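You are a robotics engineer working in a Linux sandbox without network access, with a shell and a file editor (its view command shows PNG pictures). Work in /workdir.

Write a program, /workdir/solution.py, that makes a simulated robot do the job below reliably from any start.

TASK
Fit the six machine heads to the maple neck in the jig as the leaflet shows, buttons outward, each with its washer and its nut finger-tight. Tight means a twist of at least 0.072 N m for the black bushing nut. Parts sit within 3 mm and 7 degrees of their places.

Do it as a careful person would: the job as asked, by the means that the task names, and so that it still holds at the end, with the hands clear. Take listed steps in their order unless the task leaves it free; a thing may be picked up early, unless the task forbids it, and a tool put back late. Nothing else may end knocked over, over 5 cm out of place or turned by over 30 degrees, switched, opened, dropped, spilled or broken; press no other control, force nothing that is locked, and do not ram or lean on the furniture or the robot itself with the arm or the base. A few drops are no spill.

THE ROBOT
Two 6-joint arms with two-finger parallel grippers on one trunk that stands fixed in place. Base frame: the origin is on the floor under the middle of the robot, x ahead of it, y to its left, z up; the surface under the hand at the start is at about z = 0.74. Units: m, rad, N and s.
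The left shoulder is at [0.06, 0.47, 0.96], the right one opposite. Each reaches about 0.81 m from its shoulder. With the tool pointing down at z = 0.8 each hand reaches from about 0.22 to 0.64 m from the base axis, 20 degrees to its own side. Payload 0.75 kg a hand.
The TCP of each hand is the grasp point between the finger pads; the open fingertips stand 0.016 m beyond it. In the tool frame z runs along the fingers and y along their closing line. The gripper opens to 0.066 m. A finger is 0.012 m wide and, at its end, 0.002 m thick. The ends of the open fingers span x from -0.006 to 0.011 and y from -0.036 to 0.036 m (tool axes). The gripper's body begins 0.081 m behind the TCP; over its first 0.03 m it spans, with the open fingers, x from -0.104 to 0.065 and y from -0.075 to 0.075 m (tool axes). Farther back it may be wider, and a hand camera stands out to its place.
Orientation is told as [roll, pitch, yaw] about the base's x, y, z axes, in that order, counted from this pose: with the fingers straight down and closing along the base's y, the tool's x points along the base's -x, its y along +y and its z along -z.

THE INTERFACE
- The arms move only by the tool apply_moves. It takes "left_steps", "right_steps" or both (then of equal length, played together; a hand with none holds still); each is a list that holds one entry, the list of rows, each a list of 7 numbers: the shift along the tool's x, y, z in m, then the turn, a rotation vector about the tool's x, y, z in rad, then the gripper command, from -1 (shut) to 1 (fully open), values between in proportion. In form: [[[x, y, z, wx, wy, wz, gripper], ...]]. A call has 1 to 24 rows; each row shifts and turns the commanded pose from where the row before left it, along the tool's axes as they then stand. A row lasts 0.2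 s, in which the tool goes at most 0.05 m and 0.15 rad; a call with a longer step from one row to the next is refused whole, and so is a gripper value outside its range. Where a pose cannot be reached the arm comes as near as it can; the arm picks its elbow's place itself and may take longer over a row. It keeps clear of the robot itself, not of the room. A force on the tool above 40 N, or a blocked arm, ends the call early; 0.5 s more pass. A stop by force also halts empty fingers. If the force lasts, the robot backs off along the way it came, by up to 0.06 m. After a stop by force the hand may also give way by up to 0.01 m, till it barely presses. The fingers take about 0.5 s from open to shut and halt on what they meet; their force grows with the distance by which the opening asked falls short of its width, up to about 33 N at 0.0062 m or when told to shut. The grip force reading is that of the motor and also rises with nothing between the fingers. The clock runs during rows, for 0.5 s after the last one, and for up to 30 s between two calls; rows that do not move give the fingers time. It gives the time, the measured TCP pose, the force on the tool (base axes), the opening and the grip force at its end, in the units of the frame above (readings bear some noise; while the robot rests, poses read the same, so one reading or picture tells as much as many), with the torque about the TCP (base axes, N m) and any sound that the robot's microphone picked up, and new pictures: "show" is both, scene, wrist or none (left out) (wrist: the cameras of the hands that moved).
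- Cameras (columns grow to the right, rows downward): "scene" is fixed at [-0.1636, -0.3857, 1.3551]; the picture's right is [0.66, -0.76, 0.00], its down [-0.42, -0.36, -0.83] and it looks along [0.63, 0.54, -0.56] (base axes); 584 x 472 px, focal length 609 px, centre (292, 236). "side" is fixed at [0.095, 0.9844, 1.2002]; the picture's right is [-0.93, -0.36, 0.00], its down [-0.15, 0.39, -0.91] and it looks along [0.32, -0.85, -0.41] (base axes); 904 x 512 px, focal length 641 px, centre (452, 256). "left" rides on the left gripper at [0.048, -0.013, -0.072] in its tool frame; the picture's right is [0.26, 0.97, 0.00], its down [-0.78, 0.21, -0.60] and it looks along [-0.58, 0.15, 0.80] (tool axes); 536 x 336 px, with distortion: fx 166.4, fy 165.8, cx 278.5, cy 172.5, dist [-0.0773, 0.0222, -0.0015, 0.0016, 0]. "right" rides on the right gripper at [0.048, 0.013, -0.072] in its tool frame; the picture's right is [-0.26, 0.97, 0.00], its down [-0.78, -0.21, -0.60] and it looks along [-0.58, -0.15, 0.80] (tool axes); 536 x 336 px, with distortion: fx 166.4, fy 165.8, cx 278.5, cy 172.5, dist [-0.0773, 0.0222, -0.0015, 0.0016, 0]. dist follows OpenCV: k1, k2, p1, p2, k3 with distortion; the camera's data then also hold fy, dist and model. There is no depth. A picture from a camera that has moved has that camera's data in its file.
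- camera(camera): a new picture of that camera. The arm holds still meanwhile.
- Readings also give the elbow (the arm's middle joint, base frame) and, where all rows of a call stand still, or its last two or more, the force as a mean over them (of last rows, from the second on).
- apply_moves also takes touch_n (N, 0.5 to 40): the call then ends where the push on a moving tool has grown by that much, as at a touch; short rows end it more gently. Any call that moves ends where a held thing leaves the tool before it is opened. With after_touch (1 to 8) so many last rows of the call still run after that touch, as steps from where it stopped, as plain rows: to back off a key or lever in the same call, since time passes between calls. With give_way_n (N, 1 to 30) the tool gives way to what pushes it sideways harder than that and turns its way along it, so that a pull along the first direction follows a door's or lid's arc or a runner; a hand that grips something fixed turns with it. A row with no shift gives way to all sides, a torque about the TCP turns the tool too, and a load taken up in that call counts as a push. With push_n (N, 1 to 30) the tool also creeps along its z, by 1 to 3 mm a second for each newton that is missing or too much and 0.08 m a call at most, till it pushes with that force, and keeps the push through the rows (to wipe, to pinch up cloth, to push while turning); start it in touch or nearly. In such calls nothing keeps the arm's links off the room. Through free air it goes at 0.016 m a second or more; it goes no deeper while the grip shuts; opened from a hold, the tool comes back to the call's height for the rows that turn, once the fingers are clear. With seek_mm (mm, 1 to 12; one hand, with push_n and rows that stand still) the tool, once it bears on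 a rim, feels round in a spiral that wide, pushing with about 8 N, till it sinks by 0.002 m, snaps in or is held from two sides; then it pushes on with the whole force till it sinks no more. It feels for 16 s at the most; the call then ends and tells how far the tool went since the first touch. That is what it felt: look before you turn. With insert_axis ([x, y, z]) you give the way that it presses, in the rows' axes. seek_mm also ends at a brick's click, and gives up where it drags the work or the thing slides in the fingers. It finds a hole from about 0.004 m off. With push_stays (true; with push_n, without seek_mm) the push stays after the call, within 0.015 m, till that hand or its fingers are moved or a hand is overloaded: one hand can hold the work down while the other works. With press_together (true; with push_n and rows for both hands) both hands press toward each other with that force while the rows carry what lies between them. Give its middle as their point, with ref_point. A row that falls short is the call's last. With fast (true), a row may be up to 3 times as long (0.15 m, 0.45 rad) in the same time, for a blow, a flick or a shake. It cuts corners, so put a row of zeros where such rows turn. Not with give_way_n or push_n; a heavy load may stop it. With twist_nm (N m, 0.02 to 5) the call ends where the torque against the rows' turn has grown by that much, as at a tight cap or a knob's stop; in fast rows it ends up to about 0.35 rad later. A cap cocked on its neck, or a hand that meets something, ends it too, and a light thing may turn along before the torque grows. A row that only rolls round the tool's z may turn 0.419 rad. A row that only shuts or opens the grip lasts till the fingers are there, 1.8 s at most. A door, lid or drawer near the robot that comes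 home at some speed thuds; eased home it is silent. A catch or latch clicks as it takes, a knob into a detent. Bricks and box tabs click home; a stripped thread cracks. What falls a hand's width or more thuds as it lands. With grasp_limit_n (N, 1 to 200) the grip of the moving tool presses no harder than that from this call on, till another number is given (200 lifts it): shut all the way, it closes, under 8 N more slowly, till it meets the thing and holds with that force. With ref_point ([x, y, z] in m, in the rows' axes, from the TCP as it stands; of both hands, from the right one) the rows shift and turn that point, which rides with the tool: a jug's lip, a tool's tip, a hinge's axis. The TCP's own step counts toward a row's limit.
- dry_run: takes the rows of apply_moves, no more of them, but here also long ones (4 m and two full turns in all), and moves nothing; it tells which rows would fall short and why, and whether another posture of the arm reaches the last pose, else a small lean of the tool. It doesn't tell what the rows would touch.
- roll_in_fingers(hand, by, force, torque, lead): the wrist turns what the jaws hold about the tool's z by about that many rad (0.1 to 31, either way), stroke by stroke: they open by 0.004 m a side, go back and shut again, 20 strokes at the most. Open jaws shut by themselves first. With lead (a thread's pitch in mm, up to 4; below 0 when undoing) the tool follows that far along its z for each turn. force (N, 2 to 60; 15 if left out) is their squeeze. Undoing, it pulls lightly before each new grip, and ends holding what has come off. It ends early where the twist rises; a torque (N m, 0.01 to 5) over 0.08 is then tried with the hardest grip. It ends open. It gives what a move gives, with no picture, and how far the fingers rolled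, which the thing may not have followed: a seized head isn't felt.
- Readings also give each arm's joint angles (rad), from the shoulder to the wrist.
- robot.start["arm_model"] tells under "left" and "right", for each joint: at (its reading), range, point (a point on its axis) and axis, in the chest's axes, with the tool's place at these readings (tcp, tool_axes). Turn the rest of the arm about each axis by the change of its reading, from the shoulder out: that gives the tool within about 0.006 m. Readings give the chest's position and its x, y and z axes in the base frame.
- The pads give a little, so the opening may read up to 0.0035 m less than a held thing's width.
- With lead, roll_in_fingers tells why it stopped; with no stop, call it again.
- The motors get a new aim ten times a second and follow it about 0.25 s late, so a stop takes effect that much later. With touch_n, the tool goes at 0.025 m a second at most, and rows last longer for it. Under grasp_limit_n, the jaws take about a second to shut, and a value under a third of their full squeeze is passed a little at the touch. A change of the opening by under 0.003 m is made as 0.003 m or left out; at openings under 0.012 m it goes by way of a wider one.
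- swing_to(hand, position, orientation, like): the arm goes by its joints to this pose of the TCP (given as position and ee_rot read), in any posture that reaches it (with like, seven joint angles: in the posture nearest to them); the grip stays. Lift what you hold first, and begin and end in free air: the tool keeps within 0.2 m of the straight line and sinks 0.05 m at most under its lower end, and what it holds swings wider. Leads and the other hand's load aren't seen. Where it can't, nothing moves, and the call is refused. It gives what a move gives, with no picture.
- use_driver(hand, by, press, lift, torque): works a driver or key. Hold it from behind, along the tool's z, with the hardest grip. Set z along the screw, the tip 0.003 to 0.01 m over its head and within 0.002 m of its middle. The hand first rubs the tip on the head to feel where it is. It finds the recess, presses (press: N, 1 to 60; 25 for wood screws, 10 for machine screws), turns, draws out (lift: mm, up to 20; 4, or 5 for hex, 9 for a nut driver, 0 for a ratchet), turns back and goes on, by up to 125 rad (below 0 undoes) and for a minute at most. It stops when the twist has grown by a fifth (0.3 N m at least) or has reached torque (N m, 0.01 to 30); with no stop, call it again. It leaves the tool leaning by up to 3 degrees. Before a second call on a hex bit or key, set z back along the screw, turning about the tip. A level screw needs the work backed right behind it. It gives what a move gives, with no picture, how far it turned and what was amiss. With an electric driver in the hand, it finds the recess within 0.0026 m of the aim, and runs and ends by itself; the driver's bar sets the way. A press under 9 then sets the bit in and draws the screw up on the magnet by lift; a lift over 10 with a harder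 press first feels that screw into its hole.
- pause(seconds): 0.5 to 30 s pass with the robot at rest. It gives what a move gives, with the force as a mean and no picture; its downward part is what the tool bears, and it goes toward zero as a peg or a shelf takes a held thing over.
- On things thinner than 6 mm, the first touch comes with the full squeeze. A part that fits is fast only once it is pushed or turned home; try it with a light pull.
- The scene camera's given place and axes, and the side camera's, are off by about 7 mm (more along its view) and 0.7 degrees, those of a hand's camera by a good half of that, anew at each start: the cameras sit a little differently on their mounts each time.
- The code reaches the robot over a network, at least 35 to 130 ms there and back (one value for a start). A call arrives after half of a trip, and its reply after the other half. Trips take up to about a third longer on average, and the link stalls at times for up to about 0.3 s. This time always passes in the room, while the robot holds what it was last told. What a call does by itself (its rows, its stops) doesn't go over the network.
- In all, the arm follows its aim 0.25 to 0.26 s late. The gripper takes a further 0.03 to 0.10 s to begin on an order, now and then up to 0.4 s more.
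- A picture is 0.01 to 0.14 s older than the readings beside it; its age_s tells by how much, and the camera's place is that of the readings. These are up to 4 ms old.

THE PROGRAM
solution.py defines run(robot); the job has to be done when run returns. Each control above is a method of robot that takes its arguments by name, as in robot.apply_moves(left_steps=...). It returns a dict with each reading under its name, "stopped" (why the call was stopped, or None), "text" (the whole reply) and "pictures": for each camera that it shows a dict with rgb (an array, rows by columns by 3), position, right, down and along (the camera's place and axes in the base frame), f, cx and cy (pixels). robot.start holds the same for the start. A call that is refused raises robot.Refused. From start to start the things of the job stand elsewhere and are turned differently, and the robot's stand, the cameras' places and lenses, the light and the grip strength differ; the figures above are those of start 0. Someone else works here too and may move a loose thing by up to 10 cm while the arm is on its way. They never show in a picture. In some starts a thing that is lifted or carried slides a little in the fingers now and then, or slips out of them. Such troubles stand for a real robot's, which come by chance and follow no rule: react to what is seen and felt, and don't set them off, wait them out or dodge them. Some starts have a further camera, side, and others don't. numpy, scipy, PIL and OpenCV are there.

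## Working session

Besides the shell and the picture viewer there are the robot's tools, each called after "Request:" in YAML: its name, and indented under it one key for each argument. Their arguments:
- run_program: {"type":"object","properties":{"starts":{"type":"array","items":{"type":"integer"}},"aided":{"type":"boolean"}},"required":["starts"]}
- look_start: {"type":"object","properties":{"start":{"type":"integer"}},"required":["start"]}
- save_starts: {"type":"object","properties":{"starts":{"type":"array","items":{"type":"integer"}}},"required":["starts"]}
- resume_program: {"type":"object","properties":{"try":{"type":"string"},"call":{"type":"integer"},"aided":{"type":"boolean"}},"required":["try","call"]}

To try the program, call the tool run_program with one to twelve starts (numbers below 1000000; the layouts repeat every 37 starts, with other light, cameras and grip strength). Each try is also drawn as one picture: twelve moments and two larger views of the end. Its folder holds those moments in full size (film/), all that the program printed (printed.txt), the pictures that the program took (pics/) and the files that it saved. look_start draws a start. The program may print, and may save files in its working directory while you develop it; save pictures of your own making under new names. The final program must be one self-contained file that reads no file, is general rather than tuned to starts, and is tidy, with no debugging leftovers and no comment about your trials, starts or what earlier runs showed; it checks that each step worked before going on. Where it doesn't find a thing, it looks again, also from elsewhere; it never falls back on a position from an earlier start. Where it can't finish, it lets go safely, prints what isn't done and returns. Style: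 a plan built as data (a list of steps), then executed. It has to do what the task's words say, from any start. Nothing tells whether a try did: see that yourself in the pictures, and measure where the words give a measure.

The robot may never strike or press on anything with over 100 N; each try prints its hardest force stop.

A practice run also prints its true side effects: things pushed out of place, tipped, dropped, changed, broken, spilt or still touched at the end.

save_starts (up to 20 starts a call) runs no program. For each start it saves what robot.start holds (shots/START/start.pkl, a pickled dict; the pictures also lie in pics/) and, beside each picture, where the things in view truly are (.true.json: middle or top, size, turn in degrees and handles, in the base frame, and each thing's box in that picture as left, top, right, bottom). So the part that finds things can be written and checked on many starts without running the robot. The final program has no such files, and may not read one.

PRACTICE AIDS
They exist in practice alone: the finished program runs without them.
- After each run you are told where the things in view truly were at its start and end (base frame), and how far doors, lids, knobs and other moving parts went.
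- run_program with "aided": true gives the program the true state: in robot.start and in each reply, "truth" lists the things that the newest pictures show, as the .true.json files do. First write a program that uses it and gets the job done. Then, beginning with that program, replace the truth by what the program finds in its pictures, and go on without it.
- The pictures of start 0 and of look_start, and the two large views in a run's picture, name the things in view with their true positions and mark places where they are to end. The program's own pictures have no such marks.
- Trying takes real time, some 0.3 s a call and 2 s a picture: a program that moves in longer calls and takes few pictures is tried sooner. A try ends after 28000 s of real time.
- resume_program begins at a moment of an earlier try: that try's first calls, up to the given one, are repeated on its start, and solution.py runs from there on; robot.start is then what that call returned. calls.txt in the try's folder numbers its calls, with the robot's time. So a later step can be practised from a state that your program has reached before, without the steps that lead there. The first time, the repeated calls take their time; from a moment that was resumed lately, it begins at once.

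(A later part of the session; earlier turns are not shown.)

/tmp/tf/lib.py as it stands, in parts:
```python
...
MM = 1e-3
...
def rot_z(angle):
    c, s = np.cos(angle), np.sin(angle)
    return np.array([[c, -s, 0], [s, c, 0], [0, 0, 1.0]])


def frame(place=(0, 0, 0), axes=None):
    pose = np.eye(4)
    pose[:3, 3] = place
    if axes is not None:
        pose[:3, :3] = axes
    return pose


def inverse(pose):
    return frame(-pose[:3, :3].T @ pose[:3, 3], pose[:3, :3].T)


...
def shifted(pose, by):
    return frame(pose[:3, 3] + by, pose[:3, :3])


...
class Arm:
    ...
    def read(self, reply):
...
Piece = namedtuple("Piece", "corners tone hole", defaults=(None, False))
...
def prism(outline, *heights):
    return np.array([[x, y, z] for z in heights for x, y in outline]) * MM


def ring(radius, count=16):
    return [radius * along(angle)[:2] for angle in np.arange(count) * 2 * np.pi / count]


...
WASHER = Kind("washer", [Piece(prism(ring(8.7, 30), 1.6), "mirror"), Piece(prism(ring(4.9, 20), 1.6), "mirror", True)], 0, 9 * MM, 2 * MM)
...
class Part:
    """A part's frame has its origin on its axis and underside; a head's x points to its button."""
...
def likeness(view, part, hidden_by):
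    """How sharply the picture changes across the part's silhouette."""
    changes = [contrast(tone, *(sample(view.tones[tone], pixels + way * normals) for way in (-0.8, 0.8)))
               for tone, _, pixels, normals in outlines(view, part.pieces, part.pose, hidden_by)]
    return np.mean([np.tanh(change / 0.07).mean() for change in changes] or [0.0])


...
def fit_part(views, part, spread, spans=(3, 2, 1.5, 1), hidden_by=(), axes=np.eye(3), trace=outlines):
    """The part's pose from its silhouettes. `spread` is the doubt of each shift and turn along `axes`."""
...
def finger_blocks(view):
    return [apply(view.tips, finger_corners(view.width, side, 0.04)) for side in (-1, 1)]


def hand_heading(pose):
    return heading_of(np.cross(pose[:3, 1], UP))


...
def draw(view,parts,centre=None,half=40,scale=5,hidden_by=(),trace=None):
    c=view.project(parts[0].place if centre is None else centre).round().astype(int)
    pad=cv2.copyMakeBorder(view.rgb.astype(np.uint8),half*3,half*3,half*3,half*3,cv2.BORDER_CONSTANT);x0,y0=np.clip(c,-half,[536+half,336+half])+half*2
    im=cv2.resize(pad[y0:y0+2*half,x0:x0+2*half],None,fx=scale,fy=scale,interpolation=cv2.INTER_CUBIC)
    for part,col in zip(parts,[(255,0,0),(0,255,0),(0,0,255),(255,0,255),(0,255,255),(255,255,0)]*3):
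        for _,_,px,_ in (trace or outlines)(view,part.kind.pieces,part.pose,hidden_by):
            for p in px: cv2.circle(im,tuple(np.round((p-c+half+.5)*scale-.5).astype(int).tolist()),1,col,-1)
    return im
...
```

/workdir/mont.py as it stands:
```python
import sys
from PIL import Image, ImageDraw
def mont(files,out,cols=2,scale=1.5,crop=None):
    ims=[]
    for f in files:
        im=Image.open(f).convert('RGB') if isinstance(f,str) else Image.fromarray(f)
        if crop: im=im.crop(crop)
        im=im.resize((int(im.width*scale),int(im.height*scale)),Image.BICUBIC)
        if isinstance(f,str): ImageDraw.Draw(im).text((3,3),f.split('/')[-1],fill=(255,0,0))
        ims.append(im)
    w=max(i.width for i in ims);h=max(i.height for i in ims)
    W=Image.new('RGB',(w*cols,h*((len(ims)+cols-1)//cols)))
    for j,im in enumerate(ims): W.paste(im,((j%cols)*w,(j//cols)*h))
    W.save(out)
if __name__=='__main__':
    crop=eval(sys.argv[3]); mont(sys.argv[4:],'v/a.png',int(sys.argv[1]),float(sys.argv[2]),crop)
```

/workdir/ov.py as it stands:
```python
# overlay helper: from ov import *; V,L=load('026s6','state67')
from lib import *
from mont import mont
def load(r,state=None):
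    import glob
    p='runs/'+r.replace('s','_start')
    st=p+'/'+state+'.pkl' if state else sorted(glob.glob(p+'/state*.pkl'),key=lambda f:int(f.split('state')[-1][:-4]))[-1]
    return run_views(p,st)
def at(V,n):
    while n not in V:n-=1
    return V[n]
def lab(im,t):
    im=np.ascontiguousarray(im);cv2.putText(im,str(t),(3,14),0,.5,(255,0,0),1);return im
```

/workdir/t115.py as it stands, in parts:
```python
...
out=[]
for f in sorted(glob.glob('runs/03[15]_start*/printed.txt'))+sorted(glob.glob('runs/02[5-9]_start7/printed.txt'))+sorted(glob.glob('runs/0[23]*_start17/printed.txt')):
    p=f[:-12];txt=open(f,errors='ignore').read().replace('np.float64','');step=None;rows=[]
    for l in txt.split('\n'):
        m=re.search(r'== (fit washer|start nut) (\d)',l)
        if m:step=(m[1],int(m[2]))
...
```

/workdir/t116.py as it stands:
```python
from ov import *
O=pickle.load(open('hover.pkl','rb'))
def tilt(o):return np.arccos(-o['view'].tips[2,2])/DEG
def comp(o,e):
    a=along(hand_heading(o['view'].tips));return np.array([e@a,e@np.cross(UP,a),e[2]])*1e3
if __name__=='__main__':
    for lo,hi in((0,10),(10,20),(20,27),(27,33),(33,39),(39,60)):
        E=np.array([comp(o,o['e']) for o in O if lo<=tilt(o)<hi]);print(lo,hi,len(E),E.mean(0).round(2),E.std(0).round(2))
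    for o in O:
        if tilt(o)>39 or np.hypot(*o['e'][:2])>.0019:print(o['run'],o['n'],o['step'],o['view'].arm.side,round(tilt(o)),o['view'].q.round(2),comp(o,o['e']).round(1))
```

```bash
cd /workdir && cat > t117.py <<'E'
import re
from t116 import *
T={}
for o in O:
    txt=T.setdefault(o['run'],open('runs/'+o['run']+'/printed.txt',errors='ignore').read().replace('np.float64',''))
    m=re.search(r'^\[%d\]   in hand (\[[^\]]*\]) (\[[^\]]*\]) \(?([\d.]+)'%o['n'],txt,re.M);o['corr']=np.array(eval(m[1]));o['q']=float(m[3])
    rest=txt[m.end():m.end()+1500]
    c=re.search(r'\]   over (\[[^\]]*\]) \[[^\]]*\] \((\[[^\]]*\]), [-\d.]+, (\d+)',rest);d=re.search(r'\]   centred (\[[^\]]*\]) \[[^\]]*\] [\d.]+ \((\[[^\]]*\]), [-\d.]+, (\d+)',rest)
    o['tl']=(c and int(c[3]),d and int(d[3]));o['over']=c and eval(c[1])
W=[o for o in O if o['step'][0]=='fit washer']
for lo,hi in((0,15),(15,27),(27,60)):
    A=np.array([[comp(o,o['e'])[0],o['corr'][0]] for o in W if lo<=tilt(o)<hi]);print(lo,hi,len(A),'err with',A[:,0].std().round(2),'without',(A[:,0]+A[:,1]).std().round(2),'corr mean',A[:,1].mean().round(2),'sd',A[:,1].std().round(2))
for o in W:
    if tilt(o)>33 or np.hypot(*o['e'][:2])>.0017 or max(o['tl'][0] or 0,o['tl'][1] or 0)>8:print(o['run'],o['n'],o['step'][1],round(tilt(o)),'err',comp(o,o['e']).round(1),'corr',o['corr'],o['q'],'over',o['over'],'lean',o['tl'])
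E
python3 t117.py
```

```text
0 15 67 err with 0.65 without 1.13 corr mean 0.19 sd 1.08
15 27 50 err with 0.54 without 1.39 corr mean 0.37 sd 1.31
27 60 31 err with 1.15 without 1.27 corr mean 0.5 sd 1.35
031_start46 309 1 37 err [-0.2 -0.1  0. ] corr [-0.5 -0.  -0. ] 0.79 over [-1.8, 0.8, 53.7] lean (0, 0)
031_start54 389 3 36 err [-0.3  0.3 -0.1] corr [ 2.3  0.  -0. ] 0.98 over [-1.9, -1.4, 53.2] lean (0, 1)
031_start60 673 5 36 err [-0.4 -0.2  0.1] corr [-0.1 -0.  -0. ] 0.88 over [-0.4, 0.0, 55.5] lean (179, 179)
031_start63 341 1 0 err [-1.6  0.6 -0.4] corr [ 0.1 -0.   0. ] 0.81 over [-1.5, -1.4, 52.4] lean (1, 0)
031_start63 416 4 0 err [-1.6  1.   1.1] corr [ 2.1 -0.2  0. ] 0.81 over [-1.2, -1.0, 54.0] lean (2, 2)
035_start101 358 2 36 err [ 0.6 -0.1 -0.7] corr [1.5 0.3 0. ] 0.69 over [-1.3, 2.0, 48.9] lean (1, 0)
035_start101 464 5 31 err [2.6 0.2 0.2] corr [-0.9 -0.2 -0. ] 0.66 over [-1.0, 1.1, 54.1] lean (0, 1)
035_start105 425 4 12 err [ 1.4 -1.  -0.6] corr [-1.1 -0.4  0. ] 0.89 over [-0.9, 0.8, 54.4] lean (0, 1)
035_start110 383 2 36 err [-0.1 -0.5 -0.3] corr [1.6 0.1 0. ] 0.81 over [0.0, -0.3, 55.6] lean (1, 1)
035_start110 492 5 31 err [-1.6  0.5  0.8] corr [ 2.5 -0.1 -0. ] 0.83 over [-0.0, -0.9, 54.8] lean (2, 2)
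035_start81 512 2 42 err [-0.9 -0.8  0.2] corr [ 2.  -0.2  0. ] 0.86 over [-0.8, -0.5, 54.0] lean (1, 1)
035_start81 537 3 48 err [ 1.6 -0.3 -0.6] corr [ 0.7  0.1 -0. ] 0.81 over [-0.2, -0.9, 53.2] lean (1, 1)
035_start81 676 6 42 err [ 0.8 -0.2 -0.4] corr [ 0.1  0.1 -0. ] 0.89 over [-0.0, -0.1, 58.8] lean (3, 3)
035_start85 389 1 12 err [-1.8 -0.1  1.7] corr [ 1.7 -0.3  0. ] 0.69 over [0.1, -0.2, 54.1] lean (0, 0)
035_start86 453 3 18 err [-0.4  0.4  0.1] corr [ 1.4 -0.   0. ] 0.87 over [0.2, -0.3, 54.8] lean (179, 179)
035_start93 524 2 6 err [ 0.1  0.1 -0.3] corr [-2.1  0.1  0. ] 0.72 over [1.0, -0.4, 51.9] lean (1, 20)
035_start93 687 6 30 err [ 3.2 -0.2  1. ] corr [-2.  -0.4 -0. ] 0.78 over [-2.3, 3.5, 49.5] lean (0, 1)
035_start99 431 2 36 err [ 0.6 -1.1 -0.3] corr [ 2.5 -0.1 -0. ] 0.95 over [-1.9, 1.6, 52.4] lean (0, 1)
026_start17 431 3 37 err [ 0.1  0.1 -0.7] corr [-1.1  0.   0.1] 1.0 over None lean (None, None)
027_start17 438 3 36 err [ 2.3 -0.  -1.3] corr [-2.1 -0.   0.2] 0.9 over None lean (None, None)
027_start17 493 3 37 err [ 0.1  0.4 -0.1] corr [-1.1  0.   0.3] 1.0 over None lean (None, None)
030_start17 513 2 30 err [-2.   0.6  0.9] corr [-0.  -0.1  0. ] 0.91 over [-1.4, -1.8, 53.3] lean (179, 179)
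030_start17 553 3 36 err [-0.1 -0.3  0.4] corr [ 1.1 -0.1  0. ] 0.97 over [-1.6, -1.1, 51.9] lean (1, 1)
```

```bash
cd /workdir && cat > t118.py <<'E'
import cv2,sys,glob,numpy as np
ims=[]
for n in sys.argv[2].split(','):
    f=glob.glob(f'runs/{sys.argv[1]}/pics/{int(n):03d}_*.png')[0];im=cv2.imread(f);x=240 if 'right' in f else 245
    im=cv2.resize(im[85:160,x:x+75],None,fx=5,fy=5,interpolation=cv2.INTER_CUBIC)
    cv2.putText(im,f.split('/')[-1],(3,16),0,.55,(0,0,255),2);ims.append(im)
while len(ims)%4:ims.append(0*ims[0])
cv2.imwrite('v/a.png',np.vstack([np.hstack(ims[i:i+4]) for i in range(0,len(ims),4)]))
E
python3 t118.py 036_start118 536,654,753,827,551,667,766,842
```

```text
(no output)
```

View /workdir/v/a.png

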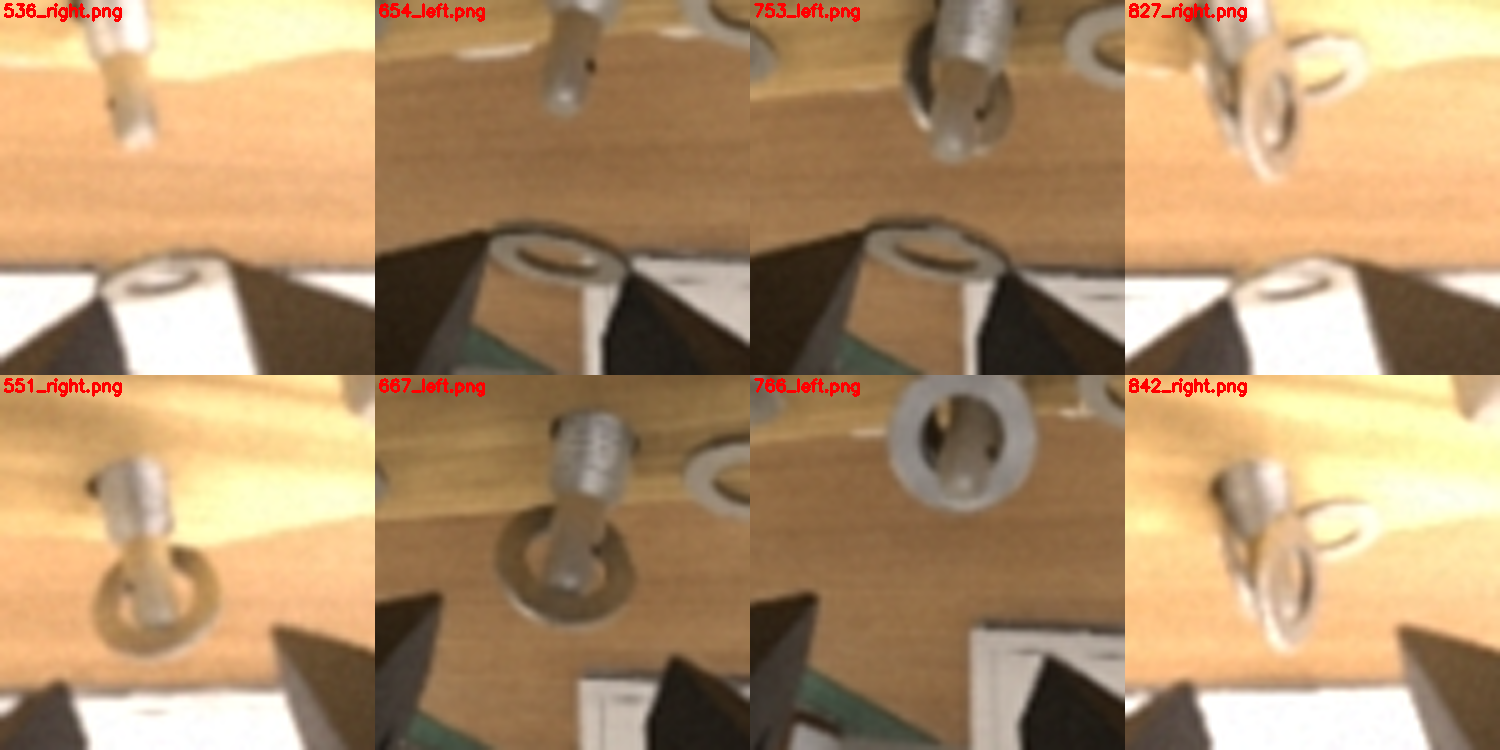

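```bash
cd /workdir && cat > t119.py <<'E'
import re
from t116 import *
T={}
W=[o for o in O if o['step'][0]=='fit washer']
for o in W:
    txt=T.setdefault(o['run'],open('runs/'+o['run']+'/printed.txt',errors='ignore').read().replace('np.float64',''))
    m=re.search(r'^\[%d\]   in hand (\[[^\]]*\]) (\[[^\]]*\]) \(?([\d.]+)\)? [\d.]+ (\[[^\]]*\])'%o['n'],txt,re.M);o['corr']=np.array(eval(m[1]));o['q']=float(m[3])
    v=o['view'];A=rot_z(hand_heading(v.tips));o['prior']=frame(np.array(eval(m[4]))*MM-A@o['corr']*MM,A);o['d']=o['corr'][0]+comp(o,o['e'])[0]
    o['held']=inverse(v.tips)@o['prior']
pickle.dump(W,open('hoverw.pkl','wb'))
for lo,hi in((0,15),(15,27),(27,60)):
    print(lo,hi,np.sort([round(o['d'],1) for o in W if lo<=tilt(o)<hi]).tolist())
ims=[]
for o in W:
    if tilt(o)>27 and (abs(comp(o,o['e'])[0])>1.4 or tilt(o)>40):
        v=o['view'];a=o['prior'][:3,0]
        ims.append(lab(draw(v,[Part(WASHER,shifted(o['prior'],o['corr'][0]*MM*a)),Part(WASHER,shifted(o['prior'],o['d']*MM*a))],o['prior'][:3,3],half=22,scale=8,hidden_by=finger_blocks(v)),f"{o['run'][-7:]} t{tilt(o):.0f} est {o['corr'][0]} true {o['d']:.1f}"))
while len(ims)%4:ims.append(0*ims[0])
cv2.imwrite('v/a.png',np.vstack([np.hstack(ims[i:i+4]) for i in range(0,len(ims),4)])[...,::-1])
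E
python3 t119.py
```

```text
0 15 [-3.6, -2.0, -1.9, -1.8, -1.5, -1.2, -1.1, -1.0, -1.0, -0.8, -0.8, -0.7, -0.7, -0.5, -0.5, -0.4, -0.4, -0.4, -0.4, -0.4, -0.4, -0.3, -0.1, -0.1, -0.1, -0.1, 0.0, -0.0, 0.0, 0.0, 0.1, 0.1, 0.1, 0.2, 0.3, 0.3, 0.3, 0.4, 0.4, 0.4, 0.4, 0.5, 0.5, 0.5, 0.5, 0.6, 0.6, 0.7, 0.7, 0.8, 0.8, 0.8, 0.8, 0.9, 0.9, 0.9, 1.1, 1.3, 1.5, 1.5, 1.5, 1.7, 1.7, 2.5, 2.5, 2.6, 2.9]
15 27 [-2.7, -1.8, -1.7, -1.5, -1.4, -1.3, -1.0, -0.9, -0.8, -0.7, -0.6, -0.6, -0.6, -0.4, -0.3, -0.1, -0.1, 0.1, 0.1, 0.2, 0.2, 0.4, 0.7, 0.8, 0.8, 0.8, 0.8, 0.8, 1.0, 1.0, 1.1, 1.2, 1.2, 1.3, 1.4, 1.4, 1.5, 1.6, 1.6, 1.6, 1.6, 1.9, 2.0, 2.1, 2.3, 2.4, 2.7, 2.8, 3.4, 3.4]
27 60 [-2.0, -1.3, -1.1, -1.0, -1.0, -0.9, -0.9, -0.7, -0.5, -0.0, -0.0, 0.2, 0.6, 0.7, 0.7, 0.9, 0.9, 1.0, 1.1, 1.2, 1.3, 1.3, 1.5, 1.7, 1.8, 1.8, 2.0, 2.1, 2.3, 2.5, 3.1]
```

View /workdir/v/a.png

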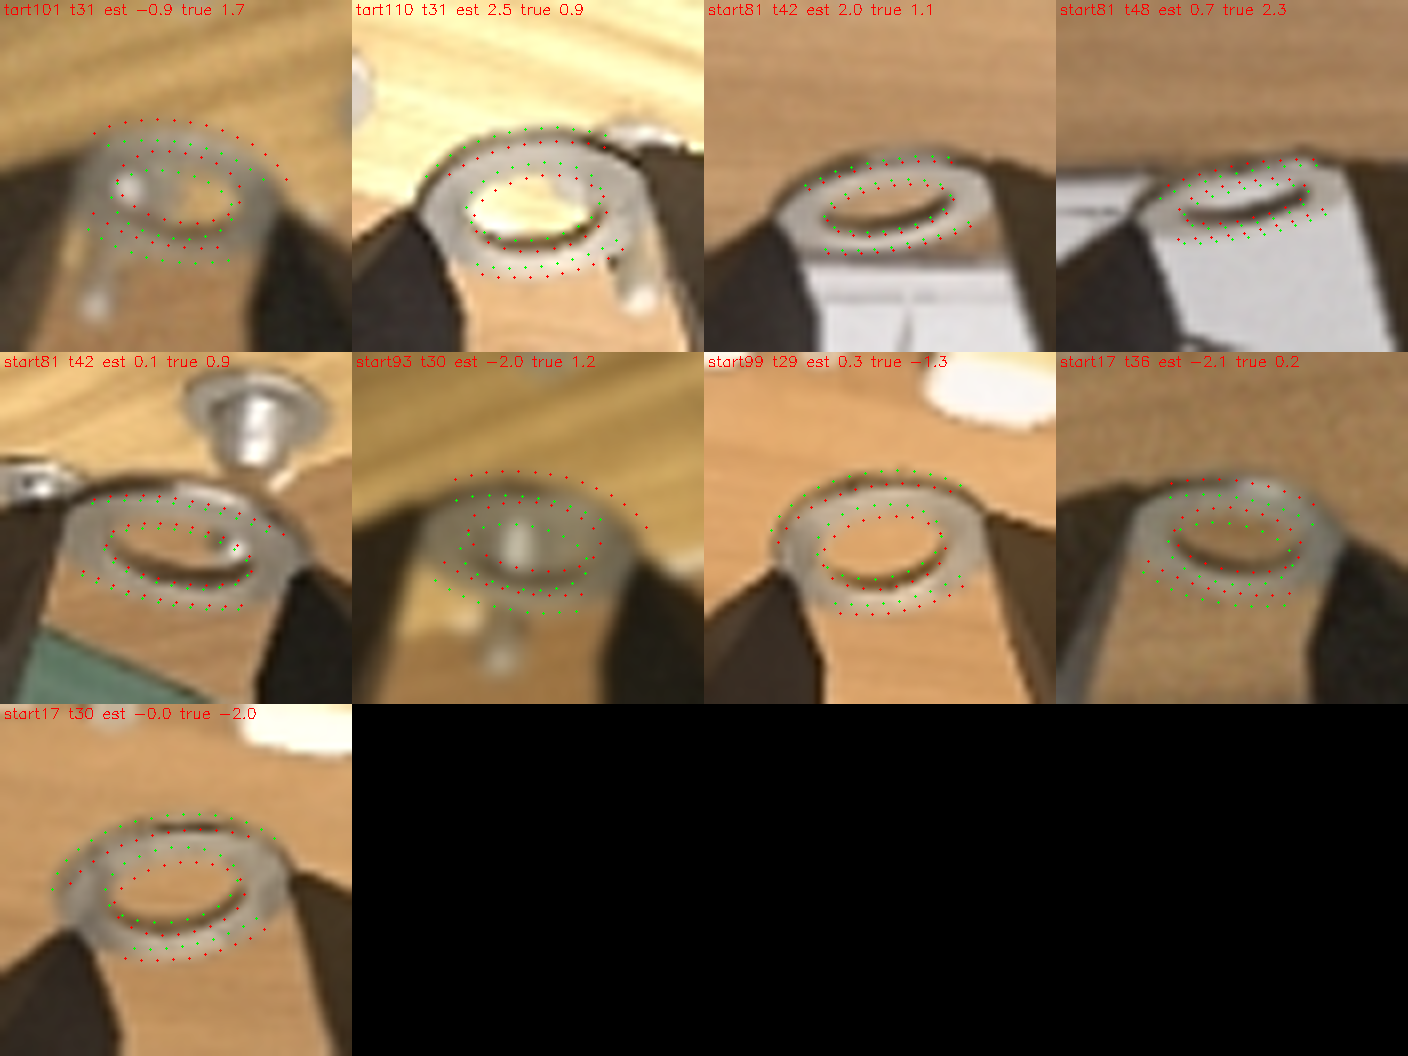

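```bash
cd /workdir && cat > t120.py <<'E'
from ov import *
from t116 import tilt,comp
W=pickle.load(open('hoverw.pkl','rb'))
SOLID=WASHER._replace(pieces=[Piece(prism(ring(8.7,30),0,1.6),"mirror")])
UNDER=WASHER._replace(pieces=[Piece(prism(ring(8.7,30),0),"mirror"),Piece(prism(ring(4.9,20),0),"mirror",True)])
slides=np.arange(-1,1.01,1/16)*4*MM
for o in W:
    v=o['view'];F=finger_blocks(v);a=o['prior'][:3,0]
    o['L']=np.array([[likeness(v,Part(k,shifted(o['prior'],s*a)),F) for s in slides] for k in(WASHER,SOLID,UNDER)])
pickle.dump(W,open('hoverw2.pkl','wb'))
def est(o,w,pr,fit=True,cache={}):
    k=int((np.array(w)@o['L']/sum(w)-pr*((slides/MM-.5)/4)**2).argmax());key=(id(o),k)
    if not fit:return slides[k]/MM,0
    if key not in cache:
        v=o['view'];A=o['prior'][:3,:3]
        p=fit_part([v],Part(WASHER,shifted(o['prior'],slides[k]*A[:,0])),np.r_[MM,.3*MM,.1*MM,.02,.05,.01],(1.5,1),finger_blocks(v),A)
        cache[key]=((p.place-o['prior'][:3,3])@A[:,0]/MM,p.quality)
    return cache[key]
for w in((1,0,0),(1,.5,0),(1,1,0),(1,2,0),(1,0,.5),(1,1,.5),(0,1,0)):
    for pr in(0,.1):
        s=f'{w} {pr}: '
        for lo,hi in((0,15),(15,27),(27,60)):
            R=np.array([(o['d']-est(o,w,pr)[0],est(o,w,pr)[1]) for o in W if lo<=tilt(o)<hi]);E=R[:,0]
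            s+=f'| mean {E.mean():5.2f} sd {E.std():.2f} [{E.min():.1f},{E.max():.1f}] q {R[:,1].mean():.2f} low {(R[:,1]<.52).sum()} '
        print(s)
E
python3 t120.py
```

```text
(1, 0, 0) 0: | mean -0.02 sd 0.64 [-1.8,1.4] q 0.82 low 0 | mean  0.15 sd 0.59 [-1.5,1.6] q 0.85 low 0 | mean -0.12 sd 1.10 [-2.0,3.2] q 0.84 low 0 
(1, 0, 0) 0.1: | mean -0.02 sd 0.64 [-1.8,1.4] q 0.82 low 0 | mean  0.19 sd 0.59 [-1.5,1.6] q 0.84 low 0 | mean -0.23 sd 0.91 [-2.0,2.6] q 0.84 low 0 
(1, 0.5, 0) 0: | mean -0.04 sd 0.63 [-1.8,1.4] q 0.82 low 0 | mean  0.08 sd 0.60 [-1.5,1.6] q 0.82 low 0 | mean -0.36 sd 0.74 [-2.0,1.4] q 0.82 low 1 
(1, 0.5, 0) 0.1: | mean -0.05 sd 0.62 [-1.8,1.4] q 0.82 low 0 | mean  0.13 sd 0.59 [-1.5,1.6] q 0.83 low 0 | mean -0.28 sd 0.83 [-2.0,1.6] q 0.84 low 0 
(1, 1, 0) 0: | mean -0.04 sd 0.63 [-1.8,1.4] q 0.82 low 0 | mean  0.06 sd 0.61 [-1.5,1.6] q 0.81 low 0 | mean -0.36 sd 0.74 [-2.0,1.4] q 0.82 low 1 
(1, 1, 0) 0.1: | mean -0.05 sd 0.62 [-1.8,1.4] q 0.82 low 0 | mean  0.09 sd 0.59 [-1.5,1.6] q 0.81 low 0 | mean -0.32 sd 0.79 [-2.0,1.4] q 0.83 low 1 
(1, 2, 0) 0: | mean -0.05 sd 0.62 [-1.8,1.4] q 0.82 low 0 | mean  0.05 sd 0.60 [-1.5,1.5] q 0.81 low 0 | mean -0.34 sd 0.79 [-2.0,1.4] q 0.83 low 1 
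(1, 2, 0) 0.1: | mean -0.05 sd 0.62 [-1.8,1.4] q 0.82 low 0 | mean  0.09 sd 0.59 [-1.5,1.5] q 0.81 low 0 | mean -0.33 sd 0.79 [-2.0,1.4] q 0.83 low 1 
(1, 0, 0.5) 0: | mean -0.10 sd 0.61 [-1.8,1.3] q 0.81 low 0 | mean -0.05 sd 0.58 [-1.7,1.3] q 0.81 low 0 | mean -0.30 sd 0.77 [-2.0,1.4] q 0.83 low 1 
(1, 0, 0.5) 0.1: | mean -0.11 sd 0.62 [-1.8,1.3] q 0.80 low 0 | mean  0.01 sd 0.60 [-1.5,1.3] q 0.81 low 0 | mean -0.25 sd 0.81 [-2.0,1.4] q 0.84 low 1 
(1, 1, 0.5) 0: | mean -0.08 sd 0.60 [-1.8,1.3] q 0.81 low 0 | mean -0.03 sd 0.57 [-1.5,1.2] q 0.80 low 0 | mean -0.36 sd 0.74 [-2.0,1.4] q 0.82 low 1 
(1, 1, 0.5) 0.1: | mean -0.09 sd 0.61 [-1.8,1.3] q 0.81 low 0 | mean  0.00 sd 0.58 [-1.5,1.2] q 0.81 low 0 | mean -0.31 sd 0.77 [-2.0,1.4] q 0.82 low 1 
(0, 1, 0) 0: | mean -0.07 sd 0.62 [-1.8,1.4] q 0.81 low 0 | mean  0.04 sd 0.62 [-1.5,1.5] q 0.80 low 0 | mean -0.41 sd 0.75 [-2.0,1.4] q 0.84 low 1 
(0, 1, 0) 0.1: | mean -0.07 sd 0.62 [-1.8,1.4] q 0.82 low 0 | mean  0.06 sd 0.61 [-1.5,1.5] q 0.80 low 0 | mean -0.35 sd 0.79 [-2.0,1.4] q 0.83 low 1 
```

```bash
cd /workdir; ls; cmp solution.py solution_036.py && echo same; grep -n "WASHER\b" src/d_parts.py | head -40
```

```text
__pycache__
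build.sh
calls.py
devtools.py
dumpall.py
e1.py
e2.py
e3.py
e4.py
e5.py
e6.py
e7.py
e8.py
ed.py
exp.py
exp028.py
exp029.py
exp030.py
exp031.py
exp_r.py
fake.py
geo.py
hover.pkl
hoverw.pkl
hoverw2.pkl
lib.py
lib0.py
lib_old.py
mont.py
names.py
o1.txt
o2.txt
old
ov.py
pics
pr.sh
pv.py
runs
shots
smoke.sh
solution.py
solution_036.py
src
src_bak1
src_bak10
src_bak2
src_bak3
src_bak4
src_bak5
src_bak6
src_bak7
src_bak8
src_bak9
start0
t1.py
t10.py
t100.py
t101.py
t102.py
t103.py
t104.py
t105.py
t106.py
t107.py
t108.py
t11.py
t110.py
t111.py
t112.py
t113.py
t114.py
t115.py
t116.py
t117.py
t118.py
t119.py
t12.py
t120.py
t13.py
t14.py
t15.py
t16.py
t17.py
t18.py
t19.py
t2.py
t20.py
t21.py
t22.py
t23.py
t24.py
t25.py
t26.py
t27.py
t28.py
t29.py
t3.py
t30.py
t31.py
t32.py
t33.py
t34.py
t35.py
t36.py
t37.py
t38.py
t39.py
t4.py
t40.py
t41.py
t42.py
t43.py
t44.py
t45.py
t46.py
t47.py
t48.py
t49.py
t5.py
t50.py
t51.py
t52.py
t53.py
t54.py
t55.py
t56.py
t57.py
t6.py
t60.py
t61.py
t62.py
t63.py
t64.py
t65.py
t66.py
t7.py
t70.py
t71.py
t72.py
t73.py
t74.py
t75.py
t76.py
t77.py
t78.py
t79.py
t8.py
t80.py
t81.py
t82.py
t83.py
t84.py
t85.py
t86.py
t87.py
t88.py
t89.py
t9.py
t90.py
t91.py
t92.py
t93.py
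t94.py
t95.py
t96.py
t9b.py
tidy.py
tidy_solution.py
tr.py
v
same
36:WASHER = Kind("washer", [Piece(prism(ring(8.7, 30), 1.6), "mirror"), Piece(prism(ring(4.9, 20), 1.6), "mirror", True)], 0, 9 * MM, 2 * MM)
38:KINDS = HEAD, WASHER, NUT
39:HINT_HEIGHTS = {HEAD.name: 8 * MM, WASHER.name: 1 * MM, NUT.name: 3.5 * MM}
41:           WASHER.name: [rot_y(lean * DEG) for lean in (20, 35, 50, 65)], NUT.name: [rot_y(np.pi / 2) @ rot_z(np.pi / 2)]}
187:                               (WASHER, 0.06, standing_out("steel", metal, np.maximum(surround, around("steel", 1, 1)))),
223:    return max(parts, key=lambda part: part.quality, default=Part(WASHER, np.eye(4)))
240:        return [view for view in views if kind is not WASHER or unit(view.pose[:3, 3] - place) @ pose[:3, 2] > 0.45]
272:        for place in sight_line(view, spot + HINT_HEIGHTS[hint.name] * UP, 7 * MM) if hint is (WASHER if kind is WASHER else NUT) else []:
274:            possible = ground.props(place) if kind is WASHER else ground.bears(place)
322:    slides = np.arange(-1, 1.01, 1 / 16) * (4 * MM if kind is WASHER else 6 * MM)
324:    if kind is WASHER:
```

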